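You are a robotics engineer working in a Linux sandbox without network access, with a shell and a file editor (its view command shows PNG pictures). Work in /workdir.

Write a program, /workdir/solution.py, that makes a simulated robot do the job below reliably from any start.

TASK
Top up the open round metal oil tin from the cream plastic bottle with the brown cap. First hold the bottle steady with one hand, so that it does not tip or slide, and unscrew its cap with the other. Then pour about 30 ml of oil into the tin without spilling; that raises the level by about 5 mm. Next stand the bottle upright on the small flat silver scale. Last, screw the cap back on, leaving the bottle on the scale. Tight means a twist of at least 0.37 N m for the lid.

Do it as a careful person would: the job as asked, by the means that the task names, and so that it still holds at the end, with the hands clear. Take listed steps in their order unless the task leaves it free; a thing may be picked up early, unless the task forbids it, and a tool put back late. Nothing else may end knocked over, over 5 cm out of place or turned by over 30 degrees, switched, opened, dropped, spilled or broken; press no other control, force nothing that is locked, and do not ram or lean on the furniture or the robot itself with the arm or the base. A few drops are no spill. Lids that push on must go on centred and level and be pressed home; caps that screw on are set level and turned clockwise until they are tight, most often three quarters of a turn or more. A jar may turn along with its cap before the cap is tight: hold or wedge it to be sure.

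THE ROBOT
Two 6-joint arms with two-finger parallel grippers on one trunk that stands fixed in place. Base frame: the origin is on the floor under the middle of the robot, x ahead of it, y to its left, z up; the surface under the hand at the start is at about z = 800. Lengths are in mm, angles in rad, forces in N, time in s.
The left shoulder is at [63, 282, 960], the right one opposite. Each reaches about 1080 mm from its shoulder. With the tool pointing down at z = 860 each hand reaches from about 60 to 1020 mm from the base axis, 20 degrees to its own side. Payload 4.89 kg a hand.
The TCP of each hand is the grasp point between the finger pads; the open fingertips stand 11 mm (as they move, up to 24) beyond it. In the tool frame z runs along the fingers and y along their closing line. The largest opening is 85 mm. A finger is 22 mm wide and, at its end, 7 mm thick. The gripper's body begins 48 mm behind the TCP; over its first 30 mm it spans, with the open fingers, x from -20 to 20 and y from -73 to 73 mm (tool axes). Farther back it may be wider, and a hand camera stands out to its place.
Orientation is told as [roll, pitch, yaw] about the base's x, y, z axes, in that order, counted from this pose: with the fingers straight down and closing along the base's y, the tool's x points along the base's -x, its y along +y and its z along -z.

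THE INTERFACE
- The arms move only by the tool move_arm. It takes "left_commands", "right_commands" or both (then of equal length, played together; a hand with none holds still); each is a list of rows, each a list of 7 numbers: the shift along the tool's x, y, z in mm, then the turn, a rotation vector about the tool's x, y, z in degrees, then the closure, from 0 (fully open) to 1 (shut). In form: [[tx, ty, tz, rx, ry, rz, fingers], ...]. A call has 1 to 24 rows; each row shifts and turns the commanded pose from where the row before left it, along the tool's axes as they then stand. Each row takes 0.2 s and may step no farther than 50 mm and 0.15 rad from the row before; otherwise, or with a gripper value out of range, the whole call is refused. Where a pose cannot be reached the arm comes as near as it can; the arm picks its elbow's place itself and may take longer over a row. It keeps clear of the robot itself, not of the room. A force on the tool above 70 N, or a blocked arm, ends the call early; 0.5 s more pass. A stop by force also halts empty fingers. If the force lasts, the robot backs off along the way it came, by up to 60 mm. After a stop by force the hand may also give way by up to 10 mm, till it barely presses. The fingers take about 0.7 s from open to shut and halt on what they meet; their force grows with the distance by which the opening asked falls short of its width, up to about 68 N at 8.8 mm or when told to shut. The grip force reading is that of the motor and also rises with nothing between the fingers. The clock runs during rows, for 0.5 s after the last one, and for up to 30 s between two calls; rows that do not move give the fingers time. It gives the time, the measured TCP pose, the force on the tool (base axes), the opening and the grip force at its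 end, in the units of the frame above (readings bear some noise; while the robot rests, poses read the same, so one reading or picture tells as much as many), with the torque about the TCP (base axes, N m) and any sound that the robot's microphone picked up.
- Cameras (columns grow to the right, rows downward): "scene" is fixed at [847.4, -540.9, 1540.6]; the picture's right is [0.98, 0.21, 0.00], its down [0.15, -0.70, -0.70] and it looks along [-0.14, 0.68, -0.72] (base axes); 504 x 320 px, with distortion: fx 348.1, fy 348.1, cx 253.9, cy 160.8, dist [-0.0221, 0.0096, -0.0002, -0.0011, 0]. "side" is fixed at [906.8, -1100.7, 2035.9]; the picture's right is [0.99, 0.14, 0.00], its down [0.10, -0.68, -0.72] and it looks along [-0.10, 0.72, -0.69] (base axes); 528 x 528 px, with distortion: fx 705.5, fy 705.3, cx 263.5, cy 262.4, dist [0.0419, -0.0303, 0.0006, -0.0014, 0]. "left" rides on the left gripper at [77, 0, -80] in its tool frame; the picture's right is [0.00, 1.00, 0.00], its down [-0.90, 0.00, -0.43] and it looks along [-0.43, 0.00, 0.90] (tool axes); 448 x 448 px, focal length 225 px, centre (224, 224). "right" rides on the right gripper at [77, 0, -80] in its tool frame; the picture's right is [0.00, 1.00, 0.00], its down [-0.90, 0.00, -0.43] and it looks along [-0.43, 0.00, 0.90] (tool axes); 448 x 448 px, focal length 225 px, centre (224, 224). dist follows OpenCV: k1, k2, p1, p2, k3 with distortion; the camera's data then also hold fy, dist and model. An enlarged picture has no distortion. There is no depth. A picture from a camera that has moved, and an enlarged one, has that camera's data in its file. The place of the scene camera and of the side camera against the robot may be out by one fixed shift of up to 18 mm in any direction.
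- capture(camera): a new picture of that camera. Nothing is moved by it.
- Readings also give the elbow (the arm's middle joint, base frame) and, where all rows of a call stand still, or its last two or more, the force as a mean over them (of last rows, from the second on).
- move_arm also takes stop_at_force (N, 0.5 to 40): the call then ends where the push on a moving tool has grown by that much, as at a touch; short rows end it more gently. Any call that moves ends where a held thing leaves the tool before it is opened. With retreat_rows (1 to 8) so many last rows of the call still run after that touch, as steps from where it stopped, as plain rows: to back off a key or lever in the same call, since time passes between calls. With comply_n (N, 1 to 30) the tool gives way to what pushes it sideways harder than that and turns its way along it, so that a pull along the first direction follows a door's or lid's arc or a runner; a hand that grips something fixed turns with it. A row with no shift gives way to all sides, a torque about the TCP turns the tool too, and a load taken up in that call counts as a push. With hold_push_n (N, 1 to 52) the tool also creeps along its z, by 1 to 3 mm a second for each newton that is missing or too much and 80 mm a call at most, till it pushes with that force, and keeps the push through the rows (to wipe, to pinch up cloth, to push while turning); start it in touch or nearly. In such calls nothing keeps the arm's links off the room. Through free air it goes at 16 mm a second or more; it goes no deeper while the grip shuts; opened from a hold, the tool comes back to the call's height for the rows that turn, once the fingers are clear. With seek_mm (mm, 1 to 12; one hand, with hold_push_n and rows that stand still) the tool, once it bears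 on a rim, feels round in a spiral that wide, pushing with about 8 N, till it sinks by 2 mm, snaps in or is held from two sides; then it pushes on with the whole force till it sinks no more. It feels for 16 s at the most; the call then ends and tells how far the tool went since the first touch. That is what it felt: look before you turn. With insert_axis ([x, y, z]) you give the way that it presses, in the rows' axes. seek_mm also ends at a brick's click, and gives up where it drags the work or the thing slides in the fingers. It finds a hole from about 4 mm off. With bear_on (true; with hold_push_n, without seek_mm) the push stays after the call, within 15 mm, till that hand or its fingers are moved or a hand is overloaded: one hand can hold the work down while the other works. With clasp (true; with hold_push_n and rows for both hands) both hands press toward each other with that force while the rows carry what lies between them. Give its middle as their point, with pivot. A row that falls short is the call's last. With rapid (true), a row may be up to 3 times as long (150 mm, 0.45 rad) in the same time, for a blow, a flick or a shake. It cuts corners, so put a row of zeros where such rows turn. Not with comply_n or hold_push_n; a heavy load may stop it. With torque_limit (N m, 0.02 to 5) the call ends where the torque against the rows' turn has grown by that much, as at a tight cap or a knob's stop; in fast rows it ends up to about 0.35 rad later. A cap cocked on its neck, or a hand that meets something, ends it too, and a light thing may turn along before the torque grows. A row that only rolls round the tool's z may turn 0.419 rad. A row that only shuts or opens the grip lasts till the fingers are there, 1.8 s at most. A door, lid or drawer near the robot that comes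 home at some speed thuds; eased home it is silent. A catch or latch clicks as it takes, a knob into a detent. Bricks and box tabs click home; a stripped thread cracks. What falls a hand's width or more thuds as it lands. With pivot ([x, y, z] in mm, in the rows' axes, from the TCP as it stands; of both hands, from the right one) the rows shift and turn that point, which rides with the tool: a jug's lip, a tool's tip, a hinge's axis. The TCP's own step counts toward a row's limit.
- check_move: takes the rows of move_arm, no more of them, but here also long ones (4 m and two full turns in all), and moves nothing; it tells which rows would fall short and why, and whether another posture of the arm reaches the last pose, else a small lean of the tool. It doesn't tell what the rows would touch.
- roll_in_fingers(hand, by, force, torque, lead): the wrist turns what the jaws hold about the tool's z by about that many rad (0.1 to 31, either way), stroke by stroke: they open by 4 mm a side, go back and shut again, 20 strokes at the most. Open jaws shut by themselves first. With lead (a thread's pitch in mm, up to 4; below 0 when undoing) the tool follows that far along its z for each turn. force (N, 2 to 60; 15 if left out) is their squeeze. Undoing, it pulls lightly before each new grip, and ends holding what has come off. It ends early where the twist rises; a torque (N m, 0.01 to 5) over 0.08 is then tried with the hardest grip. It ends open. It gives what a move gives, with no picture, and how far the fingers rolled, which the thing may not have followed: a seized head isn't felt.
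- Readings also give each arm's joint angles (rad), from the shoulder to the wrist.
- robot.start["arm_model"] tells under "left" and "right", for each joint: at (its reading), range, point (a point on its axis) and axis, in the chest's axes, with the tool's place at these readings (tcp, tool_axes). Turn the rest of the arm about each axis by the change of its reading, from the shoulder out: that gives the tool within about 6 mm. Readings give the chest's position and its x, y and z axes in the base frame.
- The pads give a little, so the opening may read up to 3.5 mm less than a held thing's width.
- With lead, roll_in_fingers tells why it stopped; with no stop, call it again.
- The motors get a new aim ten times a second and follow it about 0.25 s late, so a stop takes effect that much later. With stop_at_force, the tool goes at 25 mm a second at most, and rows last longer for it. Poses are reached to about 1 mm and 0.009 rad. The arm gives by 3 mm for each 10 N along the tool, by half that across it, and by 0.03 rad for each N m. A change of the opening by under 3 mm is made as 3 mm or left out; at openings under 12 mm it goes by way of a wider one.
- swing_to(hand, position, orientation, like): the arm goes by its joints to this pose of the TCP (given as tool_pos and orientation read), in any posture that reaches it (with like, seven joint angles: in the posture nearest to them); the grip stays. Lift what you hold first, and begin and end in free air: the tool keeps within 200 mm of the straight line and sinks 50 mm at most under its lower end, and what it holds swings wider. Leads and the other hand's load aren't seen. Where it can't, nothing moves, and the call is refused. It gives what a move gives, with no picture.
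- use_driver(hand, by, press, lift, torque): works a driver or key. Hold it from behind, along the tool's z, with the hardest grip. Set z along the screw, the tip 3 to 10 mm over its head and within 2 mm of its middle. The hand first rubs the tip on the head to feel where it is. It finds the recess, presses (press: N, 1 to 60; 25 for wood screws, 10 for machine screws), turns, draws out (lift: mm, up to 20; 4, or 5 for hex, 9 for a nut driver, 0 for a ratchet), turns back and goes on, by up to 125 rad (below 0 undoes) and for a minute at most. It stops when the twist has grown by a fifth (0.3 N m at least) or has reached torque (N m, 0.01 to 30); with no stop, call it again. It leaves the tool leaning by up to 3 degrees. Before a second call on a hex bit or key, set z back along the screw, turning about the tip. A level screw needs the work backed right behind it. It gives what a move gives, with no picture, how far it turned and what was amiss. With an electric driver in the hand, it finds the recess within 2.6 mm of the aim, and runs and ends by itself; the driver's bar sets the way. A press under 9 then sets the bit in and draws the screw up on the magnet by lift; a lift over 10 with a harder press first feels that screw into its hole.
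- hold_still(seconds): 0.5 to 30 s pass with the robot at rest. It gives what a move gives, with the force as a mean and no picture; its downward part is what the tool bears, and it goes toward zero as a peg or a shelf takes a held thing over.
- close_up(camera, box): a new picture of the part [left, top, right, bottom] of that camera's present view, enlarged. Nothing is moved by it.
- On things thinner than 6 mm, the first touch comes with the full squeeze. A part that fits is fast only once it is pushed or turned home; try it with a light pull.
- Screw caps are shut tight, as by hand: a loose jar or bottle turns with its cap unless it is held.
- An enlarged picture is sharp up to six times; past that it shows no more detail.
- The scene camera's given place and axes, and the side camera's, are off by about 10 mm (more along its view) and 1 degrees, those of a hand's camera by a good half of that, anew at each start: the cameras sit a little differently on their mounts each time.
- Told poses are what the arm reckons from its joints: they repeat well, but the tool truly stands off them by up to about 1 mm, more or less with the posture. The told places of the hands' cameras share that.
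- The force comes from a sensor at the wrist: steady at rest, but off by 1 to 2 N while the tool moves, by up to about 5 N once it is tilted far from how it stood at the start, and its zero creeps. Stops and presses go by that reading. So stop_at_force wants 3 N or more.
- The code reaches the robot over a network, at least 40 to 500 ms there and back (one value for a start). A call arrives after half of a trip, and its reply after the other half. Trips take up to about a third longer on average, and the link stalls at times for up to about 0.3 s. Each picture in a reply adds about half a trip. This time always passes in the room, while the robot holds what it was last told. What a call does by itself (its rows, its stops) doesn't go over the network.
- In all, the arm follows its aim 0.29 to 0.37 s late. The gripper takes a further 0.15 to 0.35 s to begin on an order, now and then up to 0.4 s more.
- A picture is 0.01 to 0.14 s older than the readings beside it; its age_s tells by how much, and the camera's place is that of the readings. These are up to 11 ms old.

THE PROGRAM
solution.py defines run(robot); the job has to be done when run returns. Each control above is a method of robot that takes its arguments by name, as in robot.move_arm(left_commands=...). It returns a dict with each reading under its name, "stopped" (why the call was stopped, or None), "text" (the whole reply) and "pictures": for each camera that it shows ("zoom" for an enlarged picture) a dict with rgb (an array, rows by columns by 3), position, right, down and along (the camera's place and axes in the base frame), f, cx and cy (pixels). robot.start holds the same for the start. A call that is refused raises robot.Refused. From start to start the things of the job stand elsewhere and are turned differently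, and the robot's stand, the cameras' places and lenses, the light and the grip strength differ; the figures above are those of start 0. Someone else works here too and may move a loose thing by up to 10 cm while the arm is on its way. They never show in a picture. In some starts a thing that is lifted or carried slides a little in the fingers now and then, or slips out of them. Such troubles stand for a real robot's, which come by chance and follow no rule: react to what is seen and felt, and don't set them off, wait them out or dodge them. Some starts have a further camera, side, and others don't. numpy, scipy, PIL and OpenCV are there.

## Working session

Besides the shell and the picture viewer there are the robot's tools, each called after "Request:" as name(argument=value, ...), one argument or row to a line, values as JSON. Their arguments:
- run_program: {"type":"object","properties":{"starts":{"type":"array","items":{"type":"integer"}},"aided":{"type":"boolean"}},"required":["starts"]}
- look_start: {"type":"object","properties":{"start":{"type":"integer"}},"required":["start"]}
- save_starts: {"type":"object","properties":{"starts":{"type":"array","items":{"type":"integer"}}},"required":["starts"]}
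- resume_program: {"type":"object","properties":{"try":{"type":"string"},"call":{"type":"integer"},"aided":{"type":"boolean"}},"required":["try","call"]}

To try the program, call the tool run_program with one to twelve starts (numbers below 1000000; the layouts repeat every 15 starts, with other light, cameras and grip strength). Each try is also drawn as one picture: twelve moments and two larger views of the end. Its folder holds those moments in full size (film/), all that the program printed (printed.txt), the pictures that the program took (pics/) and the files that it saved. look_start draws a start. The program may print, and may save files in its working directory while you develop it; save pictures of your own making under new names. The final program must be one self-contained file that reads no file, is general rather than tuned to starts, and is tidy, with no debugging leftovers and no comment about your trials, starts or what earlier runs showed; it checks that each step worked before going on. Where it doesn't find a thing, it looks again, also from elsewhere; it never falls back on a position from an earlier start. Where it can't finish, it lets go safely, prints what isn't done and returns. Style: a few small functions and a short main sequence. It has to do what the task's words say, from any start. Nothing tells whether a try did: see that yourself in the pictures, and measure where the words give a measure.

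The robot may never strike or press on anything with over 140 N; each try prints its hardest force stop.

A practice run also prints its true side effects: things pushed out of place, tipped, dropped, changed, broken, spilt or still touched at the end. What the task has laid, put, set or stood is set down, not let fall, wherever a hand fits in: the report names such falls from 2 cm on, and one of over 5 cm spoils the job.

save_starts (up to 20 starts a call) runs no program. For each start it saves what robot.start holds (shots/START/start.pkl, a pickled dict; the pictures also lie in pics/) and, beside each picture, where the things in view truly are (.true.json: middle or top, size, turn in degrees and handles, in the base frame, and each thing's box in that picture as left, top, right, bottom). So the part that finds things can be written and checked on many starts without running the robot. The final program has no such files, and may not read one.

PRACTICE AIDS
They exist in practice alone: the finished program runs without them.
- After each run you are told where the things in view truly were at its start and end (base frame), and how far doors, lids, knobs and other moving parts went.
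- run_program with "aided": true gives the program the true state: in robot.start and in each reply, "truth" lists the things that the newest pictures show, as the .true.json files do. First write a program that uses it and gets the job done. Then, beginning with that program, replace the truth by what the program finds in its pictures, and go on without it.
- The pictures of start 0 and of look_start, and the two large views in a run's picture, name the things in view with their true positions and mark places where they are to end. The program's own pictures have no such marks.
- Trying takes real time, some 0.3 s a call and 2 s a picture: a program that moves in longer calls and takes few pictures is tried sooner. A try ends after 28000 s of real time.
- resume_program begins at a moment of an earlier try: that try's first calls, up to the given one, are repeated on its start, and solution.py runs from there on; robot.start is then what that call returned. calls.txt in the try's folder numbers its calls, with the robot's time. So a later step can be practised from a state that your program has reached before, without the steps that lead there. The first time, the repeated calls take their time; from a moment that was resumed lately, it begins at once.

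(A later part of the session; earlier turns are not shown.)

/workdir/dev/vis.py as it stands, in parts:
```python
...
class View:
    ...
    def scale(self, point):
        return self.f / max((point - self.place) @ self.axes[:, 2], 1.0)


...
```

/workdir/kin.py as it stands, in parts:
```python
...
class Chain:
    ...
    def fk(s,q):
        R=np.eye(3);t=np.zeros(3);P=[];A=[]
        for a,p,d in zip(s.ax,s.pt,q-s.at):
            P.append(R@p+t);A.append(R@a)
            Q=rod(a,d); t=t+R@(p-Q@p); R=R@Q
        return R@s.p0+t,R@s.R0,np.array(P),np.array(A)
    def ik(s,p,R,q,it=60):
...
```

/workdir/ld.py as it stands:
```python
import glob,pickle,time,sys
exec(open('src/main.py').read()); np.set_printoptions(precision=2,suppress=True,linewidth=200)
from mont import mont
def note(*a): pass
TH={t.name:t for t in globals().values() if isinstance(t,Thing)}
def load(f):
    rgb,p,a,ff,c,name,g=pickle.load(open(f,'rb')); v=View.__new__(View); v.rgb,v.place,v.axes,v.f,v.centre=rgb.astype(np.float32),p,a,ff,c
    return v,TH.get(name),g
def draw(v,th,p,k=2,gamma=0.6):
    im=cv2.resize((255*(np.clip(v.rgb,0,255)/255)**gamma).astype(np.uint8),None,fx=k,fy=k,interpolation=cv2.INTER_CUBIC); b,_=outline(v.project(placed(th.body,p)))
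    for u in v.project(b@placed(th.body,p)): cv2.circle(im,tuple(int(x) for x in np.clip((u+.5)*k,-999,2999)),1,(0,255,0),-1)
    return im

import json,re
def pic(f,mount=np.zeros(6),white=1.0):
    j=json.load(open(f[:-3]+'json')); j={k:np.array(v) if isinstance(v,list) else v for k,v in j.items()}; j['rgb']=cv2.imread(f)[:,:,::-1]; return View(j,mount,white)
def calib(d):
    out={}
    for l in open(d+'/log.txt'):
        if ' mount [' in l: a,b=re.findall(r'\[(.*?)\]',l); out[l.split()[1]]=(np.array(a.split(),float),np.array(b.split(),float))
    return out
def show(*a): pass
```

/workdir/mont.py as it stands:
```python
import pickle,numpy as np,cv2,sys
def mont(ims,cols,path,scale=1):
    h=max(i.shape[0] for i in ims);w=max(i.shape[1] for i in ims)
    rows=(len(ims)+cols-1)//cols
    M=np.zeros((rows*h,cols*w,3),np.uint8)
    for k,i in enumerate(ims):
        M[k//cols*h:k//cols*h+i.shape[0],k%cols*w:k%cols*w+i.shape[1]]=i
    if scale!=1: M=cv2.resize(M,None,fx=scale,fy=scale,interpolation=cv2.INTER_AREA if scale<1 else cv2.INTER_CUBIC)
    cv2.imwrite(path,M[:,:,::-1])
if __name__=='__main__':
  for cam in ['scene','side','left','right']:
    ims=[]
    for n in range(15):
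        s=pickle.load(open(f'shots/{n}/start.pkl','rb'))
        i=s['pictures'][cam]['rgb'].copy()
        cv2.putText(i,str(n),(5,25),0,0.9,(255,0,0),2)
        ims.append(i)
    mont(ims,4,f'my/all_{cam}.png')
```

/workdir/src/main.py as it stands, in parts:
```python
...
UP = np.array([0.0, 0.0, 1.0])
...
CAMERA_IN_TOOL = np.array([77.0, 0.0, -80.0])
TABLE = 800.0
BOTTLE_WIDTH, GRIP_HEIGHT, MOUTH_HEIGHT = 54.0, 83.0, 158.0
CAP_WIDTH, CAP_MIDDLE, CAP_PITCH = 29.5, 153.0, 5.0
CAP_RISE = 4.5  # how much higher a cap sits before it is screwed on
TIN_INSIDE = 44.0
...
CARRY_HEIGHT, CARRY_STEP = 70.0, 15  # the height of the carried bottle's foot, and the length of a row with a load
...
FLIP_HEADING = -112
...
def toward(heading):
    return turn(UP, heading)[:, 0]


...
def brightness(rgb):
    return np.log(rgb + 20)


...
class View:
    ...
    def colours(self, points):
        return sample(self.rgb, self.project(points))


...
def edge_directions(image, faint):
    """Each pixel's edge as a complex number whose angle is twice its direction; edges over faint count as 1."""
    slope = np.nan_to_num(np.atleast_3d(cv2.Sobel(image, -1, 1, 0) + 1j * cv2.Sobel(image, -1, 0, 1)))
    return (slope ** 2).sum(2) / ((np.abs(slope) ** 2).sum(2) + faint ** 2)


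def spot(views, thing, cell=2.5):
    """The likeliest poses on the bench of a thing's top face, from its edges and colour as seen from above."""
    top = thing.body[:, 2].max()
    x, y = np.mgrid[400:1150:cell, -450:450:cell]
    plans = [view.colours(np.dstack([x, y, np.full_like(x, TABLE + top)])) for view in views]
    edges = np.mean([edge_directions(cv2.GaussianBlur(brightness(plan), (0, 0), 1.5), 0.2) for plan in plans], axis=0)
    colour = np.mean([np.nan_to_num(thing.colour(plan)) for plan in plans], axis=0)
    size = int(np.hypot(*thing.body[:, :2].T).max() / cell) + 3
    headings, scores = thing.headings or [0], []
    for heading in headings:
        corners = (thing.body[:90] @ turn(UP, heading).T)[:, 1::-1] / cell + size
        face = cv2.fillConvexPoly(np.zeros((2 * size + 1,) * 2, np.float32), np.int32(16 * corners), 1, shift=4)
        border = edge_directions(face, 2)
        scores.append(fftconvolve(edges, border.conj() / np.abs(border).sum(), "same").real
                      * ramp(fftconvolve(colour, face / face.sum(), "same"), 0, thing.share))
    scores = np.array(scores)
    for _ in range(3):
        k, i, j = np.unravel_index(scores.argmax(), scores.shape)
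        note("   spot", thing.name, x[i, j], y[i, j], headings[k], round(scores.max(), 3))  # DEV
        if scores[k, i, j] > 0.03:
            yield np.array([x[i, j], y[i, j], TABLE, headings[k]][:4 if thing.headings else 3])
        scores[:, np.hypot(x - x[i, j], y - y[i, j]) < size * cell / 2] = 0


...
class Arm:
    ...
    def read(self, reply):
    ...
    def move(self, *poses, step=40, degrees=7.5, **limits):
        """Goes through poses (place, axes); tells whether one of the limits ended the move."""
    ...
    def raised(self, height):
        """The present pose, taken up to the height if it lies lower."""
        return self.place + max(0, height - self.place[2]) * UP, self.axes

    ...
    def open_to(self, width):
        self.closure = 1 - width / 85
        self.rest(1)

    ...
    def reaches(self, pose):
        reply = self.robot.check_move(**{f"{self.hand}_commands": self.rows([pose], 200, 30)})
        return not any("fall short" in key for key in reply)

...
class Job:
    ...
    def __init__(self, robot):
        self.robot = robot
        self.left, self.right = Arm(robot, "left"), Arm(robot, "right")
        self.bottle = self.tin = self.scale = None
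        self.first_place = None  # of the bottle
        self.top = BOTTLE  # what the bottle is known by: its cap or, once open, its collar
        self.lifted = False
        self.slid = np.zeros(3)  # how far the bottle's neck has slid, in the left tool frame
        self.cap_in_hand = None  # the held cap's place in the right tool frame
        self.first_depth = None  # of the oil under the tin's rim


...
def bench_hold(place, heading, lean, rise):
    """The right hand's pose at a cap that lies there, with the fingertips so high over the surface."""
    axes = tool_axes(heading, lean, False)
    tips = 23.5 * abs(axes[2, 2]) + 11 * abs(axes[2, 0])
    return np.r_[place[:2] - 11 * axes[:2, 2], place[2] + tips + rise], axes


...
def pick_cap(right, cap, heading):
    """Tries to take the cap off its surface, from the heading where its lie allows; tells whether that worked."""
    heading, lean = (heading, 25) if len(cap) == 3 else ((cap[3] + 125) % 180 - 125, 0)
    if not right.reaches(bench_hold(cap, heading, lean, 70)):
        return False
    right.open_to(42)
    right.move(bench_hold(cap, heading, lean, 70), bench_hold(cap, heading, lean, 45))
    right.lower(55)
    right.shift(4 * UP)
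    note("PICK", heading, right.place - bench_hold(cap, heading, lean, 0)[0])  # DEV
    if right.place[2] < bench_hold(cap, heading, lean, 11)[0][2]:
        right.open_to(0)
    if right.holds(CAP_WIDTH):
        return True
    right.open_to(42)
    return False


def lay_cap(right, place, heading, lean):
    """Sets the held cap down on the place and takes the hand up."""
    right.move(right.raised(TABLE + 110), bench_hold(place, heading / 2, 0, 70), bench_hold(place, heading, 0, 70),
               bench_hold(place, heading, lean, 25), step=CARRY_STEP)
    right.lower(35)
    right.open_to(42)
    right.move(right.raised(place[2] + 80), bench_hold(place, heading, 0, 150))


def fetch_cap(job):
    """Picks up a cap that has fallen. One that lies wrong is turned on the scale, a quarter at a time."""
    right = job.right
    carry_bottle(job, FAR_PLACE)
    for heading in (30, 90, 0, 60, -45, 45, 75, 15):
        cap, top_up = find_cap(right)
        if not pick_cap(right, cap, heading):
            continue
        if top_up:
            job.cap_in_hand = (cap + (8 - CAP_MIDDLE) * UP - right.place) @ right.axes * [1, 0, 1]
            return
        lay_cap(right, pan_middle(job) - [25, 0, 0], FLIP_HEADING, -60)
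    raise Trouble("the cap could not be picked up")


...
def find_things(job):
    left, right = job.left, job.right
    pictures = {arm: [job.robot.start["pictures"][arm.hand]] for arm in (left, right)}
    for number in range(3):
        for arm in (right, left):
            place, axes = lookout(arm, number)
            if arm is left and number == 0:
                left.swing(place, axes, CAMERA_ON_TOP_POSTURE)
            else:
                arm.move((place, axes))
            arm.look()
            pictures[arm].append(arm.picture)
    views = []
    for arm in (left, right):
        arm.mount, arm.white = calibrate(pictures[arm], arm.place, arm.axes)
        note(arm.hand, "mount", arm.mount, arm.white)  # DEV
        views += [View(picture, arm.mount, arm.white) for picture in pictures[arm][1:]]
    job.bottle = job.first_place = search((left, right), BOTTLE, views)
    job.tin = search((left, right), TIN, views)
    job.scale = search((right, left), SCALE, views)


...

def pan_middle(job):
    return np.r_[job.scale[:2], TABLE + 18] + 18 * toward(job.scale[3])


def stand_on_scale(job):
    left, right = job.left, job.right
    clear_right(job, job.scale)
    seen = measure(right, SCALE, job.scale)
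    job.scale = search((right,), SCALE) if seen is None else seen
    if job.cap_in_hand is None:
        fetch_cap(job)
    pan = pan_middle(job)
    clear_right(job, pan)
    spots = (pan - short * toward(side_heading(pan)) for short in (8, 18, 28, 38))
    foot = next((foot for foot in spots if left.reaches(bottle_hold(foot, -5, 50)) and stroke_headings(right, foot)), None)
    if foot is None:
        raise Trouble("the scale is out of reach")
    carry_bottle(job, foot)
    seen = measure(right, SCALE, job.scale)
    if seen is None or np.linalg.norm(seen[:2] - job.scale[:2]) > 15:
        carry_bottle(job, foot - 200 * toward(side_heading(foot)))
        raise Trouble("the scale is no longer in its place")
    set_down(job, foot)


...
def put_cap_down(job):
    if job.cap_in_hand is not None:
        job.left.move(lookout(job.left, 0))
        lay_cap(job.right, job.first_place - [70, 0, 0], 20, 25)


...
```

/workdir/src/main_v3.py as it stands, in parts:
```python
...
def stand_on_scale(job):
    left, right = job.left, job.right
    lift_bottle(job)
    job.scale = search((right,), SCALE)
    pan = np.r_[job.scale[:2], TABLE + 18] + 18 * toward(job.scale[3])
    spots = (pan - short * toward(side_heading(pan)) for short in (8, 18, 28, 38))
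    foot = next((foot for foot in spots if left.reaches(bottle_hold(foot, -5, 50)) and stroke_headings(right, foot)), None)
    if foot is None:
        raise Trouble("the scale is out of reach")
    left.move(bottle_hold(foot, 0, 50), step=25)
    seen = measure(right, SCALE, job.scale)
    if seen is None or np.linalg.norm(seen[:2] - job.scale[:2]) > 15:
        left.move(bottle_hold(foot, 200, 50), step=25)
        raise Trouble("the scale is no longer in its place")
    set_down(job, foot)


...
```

```bash
cd /workdir && sed -n 14,75p runs/024_start42/log.txt | cut -c1-125
```

```text
 184.1       . l [760.6 350.9 953.9] F [-0.4  0.5 -2.9] T [-0.03 -0.33 -0.15] w 55.1 g 66.7  
 186.2       . r [ 638.7 -280.1 1098.9] F [0.6 0.5 0.4] T [-0.06  0.05  0.05] w 47.9 g 0.0  
 186.2    spot cap 532.5 70.0 0 0.802
 186.2    fit 3 right cap [534.24  66.6  800.77] d [ 1.74 -3.4   0.77] 0.78
 186.2    lies [0.78 0.26 0.28 0.25 0.43 0.32 0.31] 0.42
 190.1       . r [529.8  63.7 899.4] F [0.6 0.3 0.8] T [-0.07  0.07  0.06] w 47.9 g 0.1  
 190.1    fit 4 right cap [537.94  67.39 799.36] d [ 3.71  0.79 -1.41] 0.97
 190.1    lies [0.97 0.22 0.49 0.5  0.42 0.19 0.21] 0.48
 192.1       . r [530.1  63.9 899. ] F [0.07 0.21 1.05] T [-0.07  0.03  0.07] w 41.9 g 0.0  
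 193.6       . r [533.8  64.9 870.3] F [0.6 0.1 0.9] T [-0.05  0.07  0.05] w 41.9 g 0.0  
 195.8       . r [533.8  65.  859.4] F [0.6 0.4 1.6] T [-0.1   0.08  0.03] w 41.9 g 0.3 stopped in row 8 (right hand): the fo
 196.7       . r [533.7  64.9 863.8] F [ 1.1 -0.1  0.1] T [0.   0.09 0.09] w 41.9 g 0.1  
 196.7 PICK 30 [-0.22 -0.17 38.49]
 197.7       . r [533.8  65.  864. ] F [ 0.86 -0.29  0.6 ] T [0.01 0.11 0.09] w 41.9 g 0.1  
 198.6       . r [533.8  65.  864. ] F [ 0.87 -0.31  0.62] T [0.02 0.08 0.08] w 41.9 g 0.1  
 202.2       . r [ 639.7 -279.4 1100.6] F [-0.1  0.3  0.5] T [-0.08 -0.02  0.01] w 41.9 g 0.0  
 202.2    spot cap 535.0 70.0 0 0.823
 202.2    fit 5 right cap [534.49  66.73 799.88] d [-0.51 -3.27 -0.12] 0.78
 202.2    lies [0.78 0.31 0.26 0.26 0.25 0.4  0.29] 0.42
 206.1       . r [530.3  63.6 895.3] F [ 0.2  0.5 -0.1] T [-0.06 -0.04  0.04] w 41.9 g 0.1  
 206.1    fit 6 right cap [537.89  67.13 799.57] d [ 3.4   0.4  -0.31] 0.99
 206.1    lies [0.99 0.32 0.53 0.57 0.46 0.14 0.24] 0.49
 207.7       . r [530.4  63.4 895.3] F [0.21 0.5  0.21] T [-0.06 -0.03  0.05] w 41.9 g 0.0  
 209.8       . r [538.   62.5 870. ] F [-0.2  0.3 -0.2] T [-0.03 -0.05  0.04] w 41.9 g 0.0  
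 215.5       . r [538.4  62.8 825. ] F [-0.2  0.4  0.6] T [-0.04 -0.05  0.06] w 41.9 g 0.0 stopped in row 24 (right hand): th
 216.4       . r [538.2  62.8 828.9] F [-0.1  0.   0. ] T [ 0.02 -0.04  0.05] w 41.9 g 0.1  
 216.4 PICK 90 [0.31 0.32 3.38]
 218.0       . r [538.2  62.8 829. ] F [-0.05 -0.02  0.16] T [ 0.04 -0.05  0.05] w 28.7 g 68.5  
 219.0       . r [538.2  62.8 829. ] F [-0.06 -0.01  0.29] T [ 0.03 -0.04  0.05] w 28.7 g 68.3  
 224.5       . r [792.7 -19.5 910.4] F [-0.2  0.6 -0.1] T [-0.12 -0.06  0.03] w 28.7 g 68.6  
 229.7       . r [873.8 -55.8 863.3] F [-0.5  0.5  1. ] T [-0.12 -0.06 -0.02] w 28.7 g 68.6  
 233.2       . r [874.2 -55.9 839.4] F [0.4 0.6 2.5] T [-0.13 -0.02  0.08] w 28.7 g 68.9 stopped in row 15 (right hand): the 
 234.6       . r [874.2 -55.9 839.3] F [0.28 0.47 1.7 ] T [-0.18  0.03  0.06] w 41.6 g 0.1  
 237.4       . r [876.2 -49.9 985. ] F [-0.4 -0.7  0.3] T [ 0.07 -0.06  0.03] w 41.6 g 0.1  {'right hand out of reach, approa
 238.3       . r [874.8 -49.9 992.5] F [ 0.8 -0.8  0.7] T [0.11 0.11 0.03] w 41.6 g 0.1  {'right hand out of reach, approache
 238.3 AGAIN the right hand does not reach its aim
 239.7       . r [874.9 -49.9 992.4] F [ 0.98 -1.03  0.72] T [0.17 0.11 0.03] w 47.5 g 0.1  
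 245.1       . r [ 815.2  -11.6 1004.9] F [ 0.3 -0.6  1.3] T [0.   0.04 0.11] w 47.5 g 0.1  
 246.0       . l [760.5 350.8 953.9] F [-0.65  0.67 -2.66] T [-0.03 -0.26 -0.17] w 55.1 g 66.7  
 246.0 == stand_on_scale
 247.0       . r [ 815.2  -11.6 1004.8] F [ 0.32 -0.4   1.  ] T [0.01 0.05 0.11] w 47.5 g 0.0  
 250.3       . r [ 824.6 -177.9 1004.9] F [0.2 0.6 0.5] T [-0.1   0.    0.02] w 47.5 g 0.1  
 250.3    fit 7 right scale [884.15 -48.59 799.25   0.35] d [-0.29 -0.14 -0.    0.09] 0.99
 251.6       . l [760.5 350.9 953.6] F [-0.8  0.6 -2.1] T [-0.03 -0.21 -0.15] w 55.1 g 66.3  
 252.6       . l [760.4 351.  953.3] F [-0.66  0.65 -2.16] T [-0.04 -0.22 -0.15] w 55.1 g 66.3  
 252.6    fit 8 left bottle's collar [760.7  350.17 869.78] d [ 0.9  -0.36 -0.35] 0.89
 252.6 SLID 0 [-0.44  0.93  0.49] True
 253.9       . l [760.4 351.  953.4] F [-0.8  0.7 -2.3] T [-0.05 -0.23 -0.18] w 55.1 g 66.5  
 256.4       . r [ 640.6 -279.7 1100.4] F [-0.1 -0.5  0.6] T [ 0.03 -0.03  0.07] w 47.5 g 0.0  
 256.4    spot cap 900.0 -22.5 0 0.772
 256.4    fit 9 right cap [884.07 -35.16 815.59  67.34] d [-15.93 -12.66  15.59   0.  ] 0.83
 256.4    lies [0.25 0.43 0.43 0.83 0.83 0.83 0.42] 0.06
 260.0       . r [879.3 -36.9 911.1] F [ 0.8 -0.6  1. ] T [0.03 0.12 0.11] w 47.5 g 0.1  
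 260.0    fit 10 right cap [884.78 -38.54 817.11  68.45] d [ 0.71 -3.38  1.52  0.  ] 0.93
 260.0    lies [0.31 0.43 0.44 0.93 0.93 0.32 0.42] 0.01
 263.8       . r [ 640.7 -280.6 1100.6] F [-0.4  0.1  0.4] T [-0.05 -0.06  0.01] w 47.5 g 0.0  
 263.8    spot cap 900.0 -22.5 0 0.756
 263.8    fit 11 right cap [884.35 -34.97 815.43  66.92] d [-15.65 -12.47  15.43   0.  ] 0.85
 263.8    lies [0.22 0.36 0.42 0.85 0.83 0.85 0.46] 0.07
 267.4       . r [879.3 -36.8 910.4] F [-0.3 -0.2  0.8] T [ 0.   -0.03  0.04] w 47.5 g 0.1  
 267.4    fit 12 right cap [884.95 -38.58 817.18  68.45] d [ 0.6  -3.61  1.75  0.  ] 0.92
 267.4    lies [0.24 0.43 0.44 0.92 0.92 0.42 0.42] -0.0
```

View /workdir/runs/024_start42/film.png

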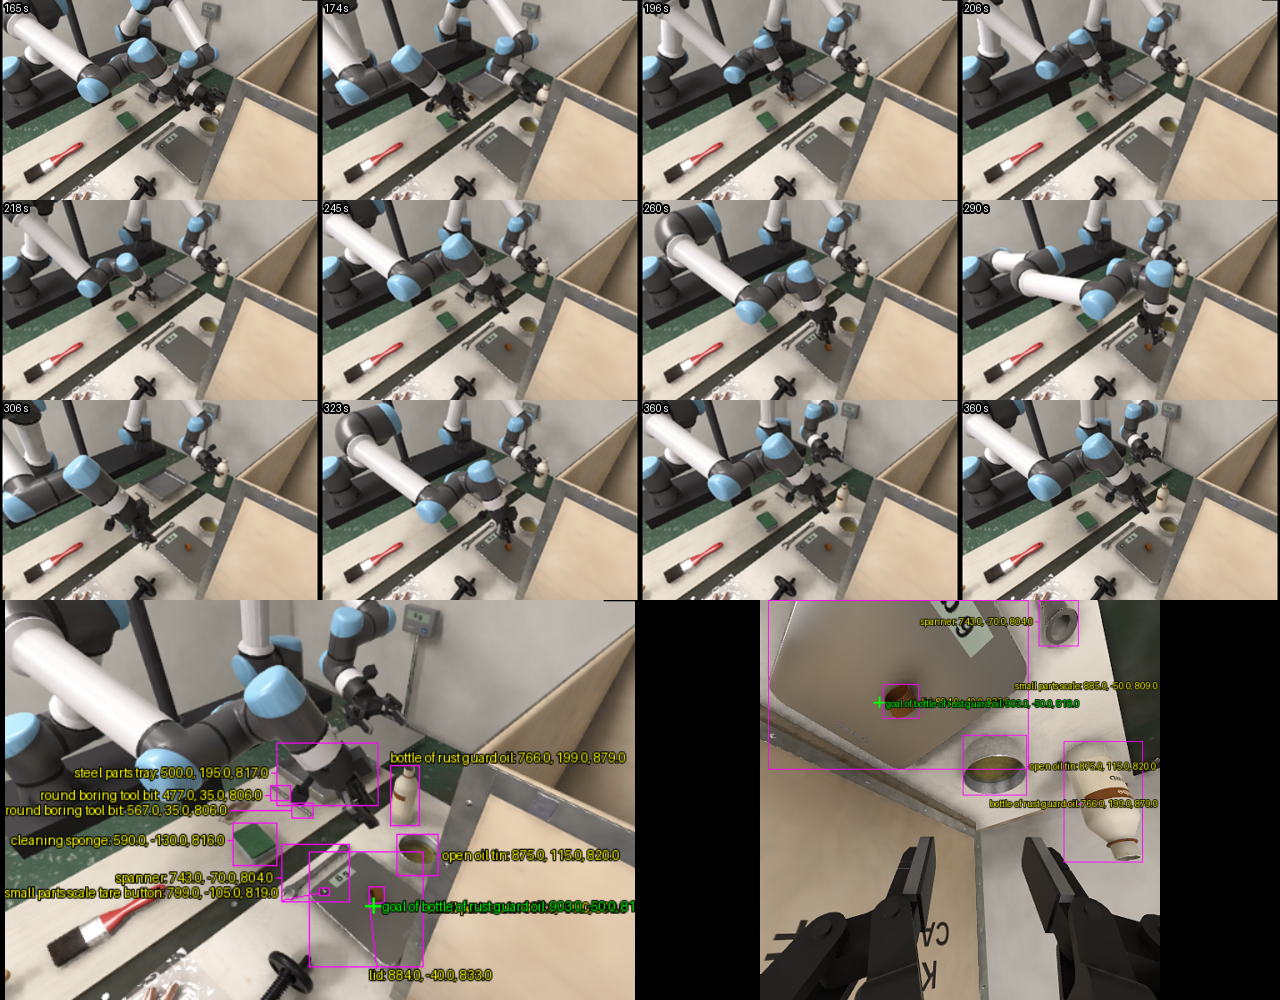

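```bash
cd /workdir && grep -n "out of reach\|AGAIN\|PICK" runs/024_start42/log.txt | cut -c1-330 | head -12; sed -n 76,90p runs/024_start42/log.txt | cut -c1-110; cat kin.py | head -60
```

```text
26: 196.7 PICK 30 [-0.22 -0.17 38.49]
40: 216.4 PICK 90 [0.31 0.32 3.38]
47: 237.4       . r [876.2 -49.9 985. ] F [-0.4 -0.7  0.3] T [ 0.07 -0.06  0.03] w 41.6 g 0.1  {'right hand out of reach, approached as far as the arm can': 'row 10 (row 10: joint 3 at its end (1 is at the shoulder); short by 7.0 mm and 0.07 rad)'}
48: 238.3       . r [874.8 -49.9 992.5] F [ 0.8 -0.8  0.7] T [0.11 0.11 0.03] w 41.6 g 0.1  {'right hand out of reach, approached as far as the arm can': 'row 1 (row 1: joint 3 at its end (1 is at the shoulder); short by 8.0 mm and 0.0 rad)'}
49: 238.3 AGAIN the right hand does not reach its aim
91: 288.9       . r [883.3 -39.1 910.2] F [0.3 0.  1.3] T [-0.02  0.04  0.01] w 41.6 g 0.0  {'right hand out of reach, approached as far as the arm can': 'row 19 (row 19: joint 3 at its end (1 is at the shoulder); short by 2.0 mm and 0.07 rad)'}
92: 288.9 AGAIN the right hand does not reach its aim
94: 291.4       . r [881.3 -39.4 923.9] F [0.9 0.4 0. ] T [-0.06  0.11  0.01] w 47.5 g 0.0  {'right hand out of reach, approached as far as the arm can': 'row 2 (row 2: joint 3 at its end (1 is at the shoulder); short by 15.0 mm and 0.0 rad)'}
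96: 292.9 AGAIN the right hand does not reach its aim
124: 328.0       . r [883.1 -38.8 910.2] F [ 0.  -0.7  0.8] T [ 0.08 -0.02  0.04] w 41.6 g 0.0  {'right hand out of reach, approached as far as the arm can': 'row 19 (row 19: joint 3 at its end (1 is at the shoulder); short by 2.0 mm and 0.07 rad)'}
125: 328.0 AGAIN the right hand does not reach its aim
127: 330.3       . r [881.9 -40.2 923.9] F [0.2 0.4 0.5] T [-0.08  0.03  0.02] w 47.5 g 0.1  {'right hand out of reach, approached as far as the arm can': 'row 2 (row 2: joint 3 at its end (1 is at the shoulder); short by 15.0 mm and 0.0 rad)'}
 271.4       . r [ 639.6 -278.9 1100.9] F [0.2 0.7 1.4] T [-0.18  0.05  0.02] w 47.5 g 0.1  
 271.4    spot cap 900.0 -20.0 0 0.743
 271.4    fit 13 right cap [884.28 -35.15 815.66  66.95] d [-15.72 -15.15  15.66   0.  ] 0.82
 271.4    lies [0.19 0.38 0.46 0.82 0.82 0.82 0.43] 0.06
 275.0       . r [879.8 -36.4 912.1] F [0.5 0.5 0.8] T [-0.09  0.06  0.04] w 47.5 g 0.1  
 275.0    fit 14 right cap [884.76 -38.47 817.19  68.52] d [ 0.47 -3.33  1.54  0.  ] 0.94
 275.0    lies [0.32 0.42 0.42 0.94 0.94 0.39 0.42] 0.02
 278.8       . r [ 640.3 -280.9 1099.4] F [-0.3  0.1  0.1] T [-0.02 -0.07  0.02] w 47.5 g 0.1  
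 278.8    spot cap 900.0 -22.5 0 0.759
 278.8    fit 15 right cap [884.58 -34.81 815.24  67.32] d [-15.42 -12.31  15.24   0.  ] 0.83
 278.8    lies [0.17 0.39 0.43 0.83 0.83 0.83 0.39] 0.05
 282.4       . r [878.7 -35.3 911.1] F [ 1.2 -0.1  1.6] T [-0.04  0.18  0.08] w 47.5 g 0.0  
 282.4    fit 16 right cap [884.8  -38.38 817.42  68.49] d [ 0.22 -3.58  2.18  0.  ] 0.93
 282.4    lies [0.32 0.36 0.38 0.93 0.93 0.4  0.46] 0.01
 284.3       . r [878.5 -35.8 910.8] F [ 0.02 -0.37  1.51] T [-0.06  0.01  0.04] w 41.6 g 0.1  
import pickle,numpy as np
from scipy.spatial.transform import Rotation as Rot
R0=np.diag([-1.,1.,-1.])
def ori(r): return Rot.from_euler('xyz',r).as_matrix()@R0
def rv(v): return Rot.from_rotvec(v).as_matrix()
def rod(a,t):
    K=np.array([[0,-a[2],a[1]],[a[2],0,-a[0]],[-a[1],a[0],0]])
    return np.eye(3)+np.sin(t)*K+(1-np.cos(t))*K@K
class Chain:
    def __init__(s,start,hand):
        m=start['arm_model'][hand]; s.idx=[i for i,r in enumerate(m['range']) if r[1]>r[0]]
        c=np.array(start['chest position'])
        s.at=np.array(m['at'])[s.idx]; s.rng=np.array(m['range'])[s.idx]
        s.pt=np.array(m['point'])[s.idx]+c; s.ax=np.array(m['axis'])[s.idx]; s.ax/=np.linalg.norm(s.ax,axis=1)[:,None]
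        s.p0=np.array(m['tcp'])+c; s.R0=Rot.from_matrix(np.array(m['tool_axes']).T).as_matrix()
    def fk(s,q):
        R=np.eye(3);t=np.zeros(3);P=[];A=[]
        for a,p,d in zip(s.ax,s.pt,q-s.at):
            P.append(R@p+t);A.append(R@a)
            Q=rod(a,d); t=t+R@(p-Q@p); R=R@Q
        return R@s.p0+t,R@s.R0,np.array(P),np.array(A)
    def ik(s,p,R,q,it=60):
        q=np.array(q,float)
        for k in range(it):
            pp,RR,P,A=s.fk(q)
            e=np.r_[p-pp,300*Rot.from_matrix(R@RR.T).as_rotvec()]
            if np.linalg.norm(e)<0.05: break
            J=np.r_[np.cross(A,pp-P).T,300*A.T]
            d=J.T@np.linalg.solve(J@J.T+25*np.eye(6),e)
            q=np.clip(q+d*min(1,0.3/np.abs(d).max()),s.rng[:,0],s.rng[:,1])
        return q,np.linalg.norm(e)
def tool(heading,lean,cam_up):
    """tool z leaning 'lean' deg from straight down toward heading; y level"""
    h,l=np.radians([heading,lean])
    z=np.array([np.cos(h)*np.sin(l),np.sin(h)*np.sin(l),-np.cos(l)])
    x=np.array([np.cos(h)*np.cos(l),np.sin(h)*np.cos(l),np.sin(l)])*(1 if cam_up else -1)
    return np.c_[x,np.cross(z,x),z]
```

```bash
cd /workdir && python - <<'E'
s=open('src/main.py').read()
def rep(a,b,n=1):
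    global s
    assert s.count(a)==n,(a,s.count(a))
    s=s.replace(a,b)
rep('''def spot(views, thing, cell=2.5):
    """The likeliest poses on the bench of a thing's top face, from its edges and colour as seen from above."""
    top = thing.body[:, 2].max()
    x, y = np.mgrid[400:1150:cell, -450:450:cell]
    plans = [view.colours(np.dstack([x, y, np.full_like(x, TABLE + top)])) for view in views]
    edges = np.mean([edge_directions(cv2.GaussianBlur(brightness(plan), (0, 0), 1.5), 0.2) for plan in plans], axis=0)
''','''def from_above(views, height):
    """Each view as a plan of the bench at a height over it, and the edges in those plans."""
    plans = [view.colours(PLAN + height * UP) for view in views]
    return plans, np.array([edge_directions(cv2.GaussianBlur(brightness(plan), (0, 0), 1.5), 0.2) for plan in plans])


def bare_place(views):
    """The barest place on that part of the bench where the right hand can turn every way."""
    plans, edges = from_above(views, 0)
    seen = np.isfinite(plans).all(3)
    busy = cv2.GaussianBlur((np.abs(edges).sum(0) + 0.05) / (seen.sum(0) + 0.05), (0, 0), 30 / CELL)
    handy = np.linalg.norm(PLAN - [680, -200, TABLE], axis=2) < 150
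    return PLAN[handy][busy[handy].argmin()]


def spot(views, thing):
    """The likeliest poses on the bench of a thing's top face, from its edges and colour as seen from above."""
    plans, edges = from_above(views, thing.body[:, 2].max())
''')
rep(".max() / cell) + 3",".max() / CELL) + 3")
rep("[:, 1::-1] / cell + size","[:, 1::-1] / CELL + size")
rep("fftconvolve(edges, border","fftconvolve(edges.mean(0), border")
rep('''x[i, j], y[i, j], headings[k], round(scores.max(), 3))''','''PLAN[i, j], headings[k], round(scores.max(), 3))''')
rep('''            yield np.array([x[i, j], y[i, j], TABLE, headings[k]][:4 if thing.headings else 3])
        scores[:, np.hypot(x - x[i, j], y - y[i, j]) < size * cell / 2] = 0''','''            yield np.r_[PLAN[i, j], headings[k]] if thing.headings else PLAN[i, j]
        scores[:, np.linalg.norm(PLAN - PLAN[i, j], axis=2) < size * CELL / 2] = 0''')
rep('''TABLE = 800.0
''','''TABLE = 800.0
CELL = 2.5
PLAN = np.mgrid[400:1150:CELL, -450:450:CELL, TABLE:TABLE + 1].T[0].transpose(1, 0, 2)  # places on the bench
''')
rep('''        self.first_place = None  # of the bottle
''','''        self.bare = None  # a free place on the bench
''')
rep("job.bottle = job.first_place = search","job.bare = bare_place(views)\n    job.bottle = search")
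rep("lay_cap(job.right, job.first_place - [70, 0, 0], 20, 25)","lay_cap(job.right, job.bare, 20, 25)")
rep("lay_cap(right, pan_middle(job) - [25, 0, 0], FLIP_HEADING, -60)","lay_cap(right, job.bare, FLIP_HEADING, -60)")
rep("is turned on the scale, a quarter","is turned at a bare place, a quarter")
rep('''    heading, lean = (heading, 25) if len(cap) == 3 else ((cap[3] + 125) % 180 - 125, 0)
    if not right.reaches(bench_hold(cap, heading, lean, 70)):
        return False
    right.open_to(42)
    right.move(bench_hold(cap, heading, lean, 70), bench_hold(cap, heading, lean, 45))
''','''    heading, leans = (heading, [25]) if len(cap) == 3 else ((cap[3] + 125) % 180 - 125, [0, 25, -25])
    lean = next((lean for lean in leans if right.reaches(bench_hold(cap, heading, lean, 70))), None)
    if lean is None:
        return False
    right.open_to(42)
    right.move(bench_hold(cap, heading, lean, 70), bench_hold(cap, heading, lean, 45))
''')
rep('''    right.move(right.raised(TABLE + 110), bench_hold(place, heading / 2, 0, 70), bench_hold(place, heading, 0, 70),
               bench_hold(place, heading, lean, 25), step=CARRY_STEP)
''','''    right.move(right.raised(TABLE + 95), bench_hold(place, heading / 2, 0, 70), bench_hold(place, heading, 0, 70),
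               bench_hold(place, heading, lean, 25), step=CARRY_STEP)
''')
rep('''def pan_middle(job):
    return np.r_[job.scale[:2], TABLE + 18] + 18 * toward(job.scale[3])


''','')
rep("pan = pan_middle(job)","pan = np.r_[job.scale[:2], TABLE + 18] + 18 * toward(job.scale[3])")
open('src/main.py','w').write(s)
E
cat > t26.py <<'E'
exec(open('ld.py').read())
import kin
st=pickle.load(open('shots/0/start.pkl','rb')); ch=kin.Chain(st,'right')
print(PLAN.shape,PLAN[0,0],PLAN[1,0],PLAN[0,1])
ims=[];done=set()
for d in sorted(glob.glob('runs/02[12]*')+glob.glob('runs/019*')+glob.glob('runs/017*')):
    n=int(d.split('start')[1])%15
    if n in done: continue
    done.add(n); C=calib(d)
    fs=[f for f in sorted(glob.glob(d+'/pics/*t.png')) if 0<int(f.split('/')[-1][:3])][:6]
    V=[pic(f,*C[f.split('_')[-1][:-4]]) for f in fs]; b=bare_place(V)
    P=np.nan_to_num(np.nanmedian(from_above(V,0)[0],axis=0)).clip(0,255).astype(np.uint8).copy()
    cv2.circle(P,(int((b[1]+450)/2.5),int((b[0]-400)/2.5)),12,(255,0,0),1); ims.append(P[:240,:300][::-1,::-1])
    q=ch.at.copy(); worst=0; low=999
    seq=[(30,25,70),(0,10,70),(-56,0,70),(-112,0,70),(-112,-30,40),(-112,-60,25),(-112,-60,0),(-112,-30,80),(-112,0,150),(-112,0,0)]
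    for h,l,r in seq:
        q,e=ch.ik(*bench_hold(b,h,l,r),q); worst=max(worst,e); low=min(low,ch.fk(q)[2][2:,2].min())
    print(n,b[:2],round(worst),round(low),end=' | ')
mont(ims,5,'my/a.png',1)
E
python t26.py 2>&1 | grep -v Warn
```

```text
  P=np.nan_to_num(np.nanmedian(from_above(V,0)[0],axis=0)).clip(0,255).astype(np.uint8).copy()
(300, 360, 3) [ 400. -450.  800.] [ 402.5 -450.   800. ] [ 400.  -447.5  800. ]
1 [ 777.5 -312.5] 0 892 | 2 [ 777.5 -312.5] 0 892 | 4 [ 777.5 -312.5] 0 892 | 6 [ 730. -340.] 0 892 | 7 [ 775. -315.] 0 892 | 8 [ 542.5 -247.5] 0 892 | 9 [ 727.5 -340. ] 0 892 | 10 [ 572.5 -302.5] 0 892 | 11 [ 727.5 -337.5] 0 892 | 5 [ 567.5 -297.5] 0 892 | 13 [ 780. -310.] 0 892 | 14 [ 727.5 -340. ] 0 892 | 3 [ 772.5 -317.5] 0 892 | 0 [ 612.5 -320. ] 0 892 | 12 [ 777.5 -287.5] 0 892 | 
```

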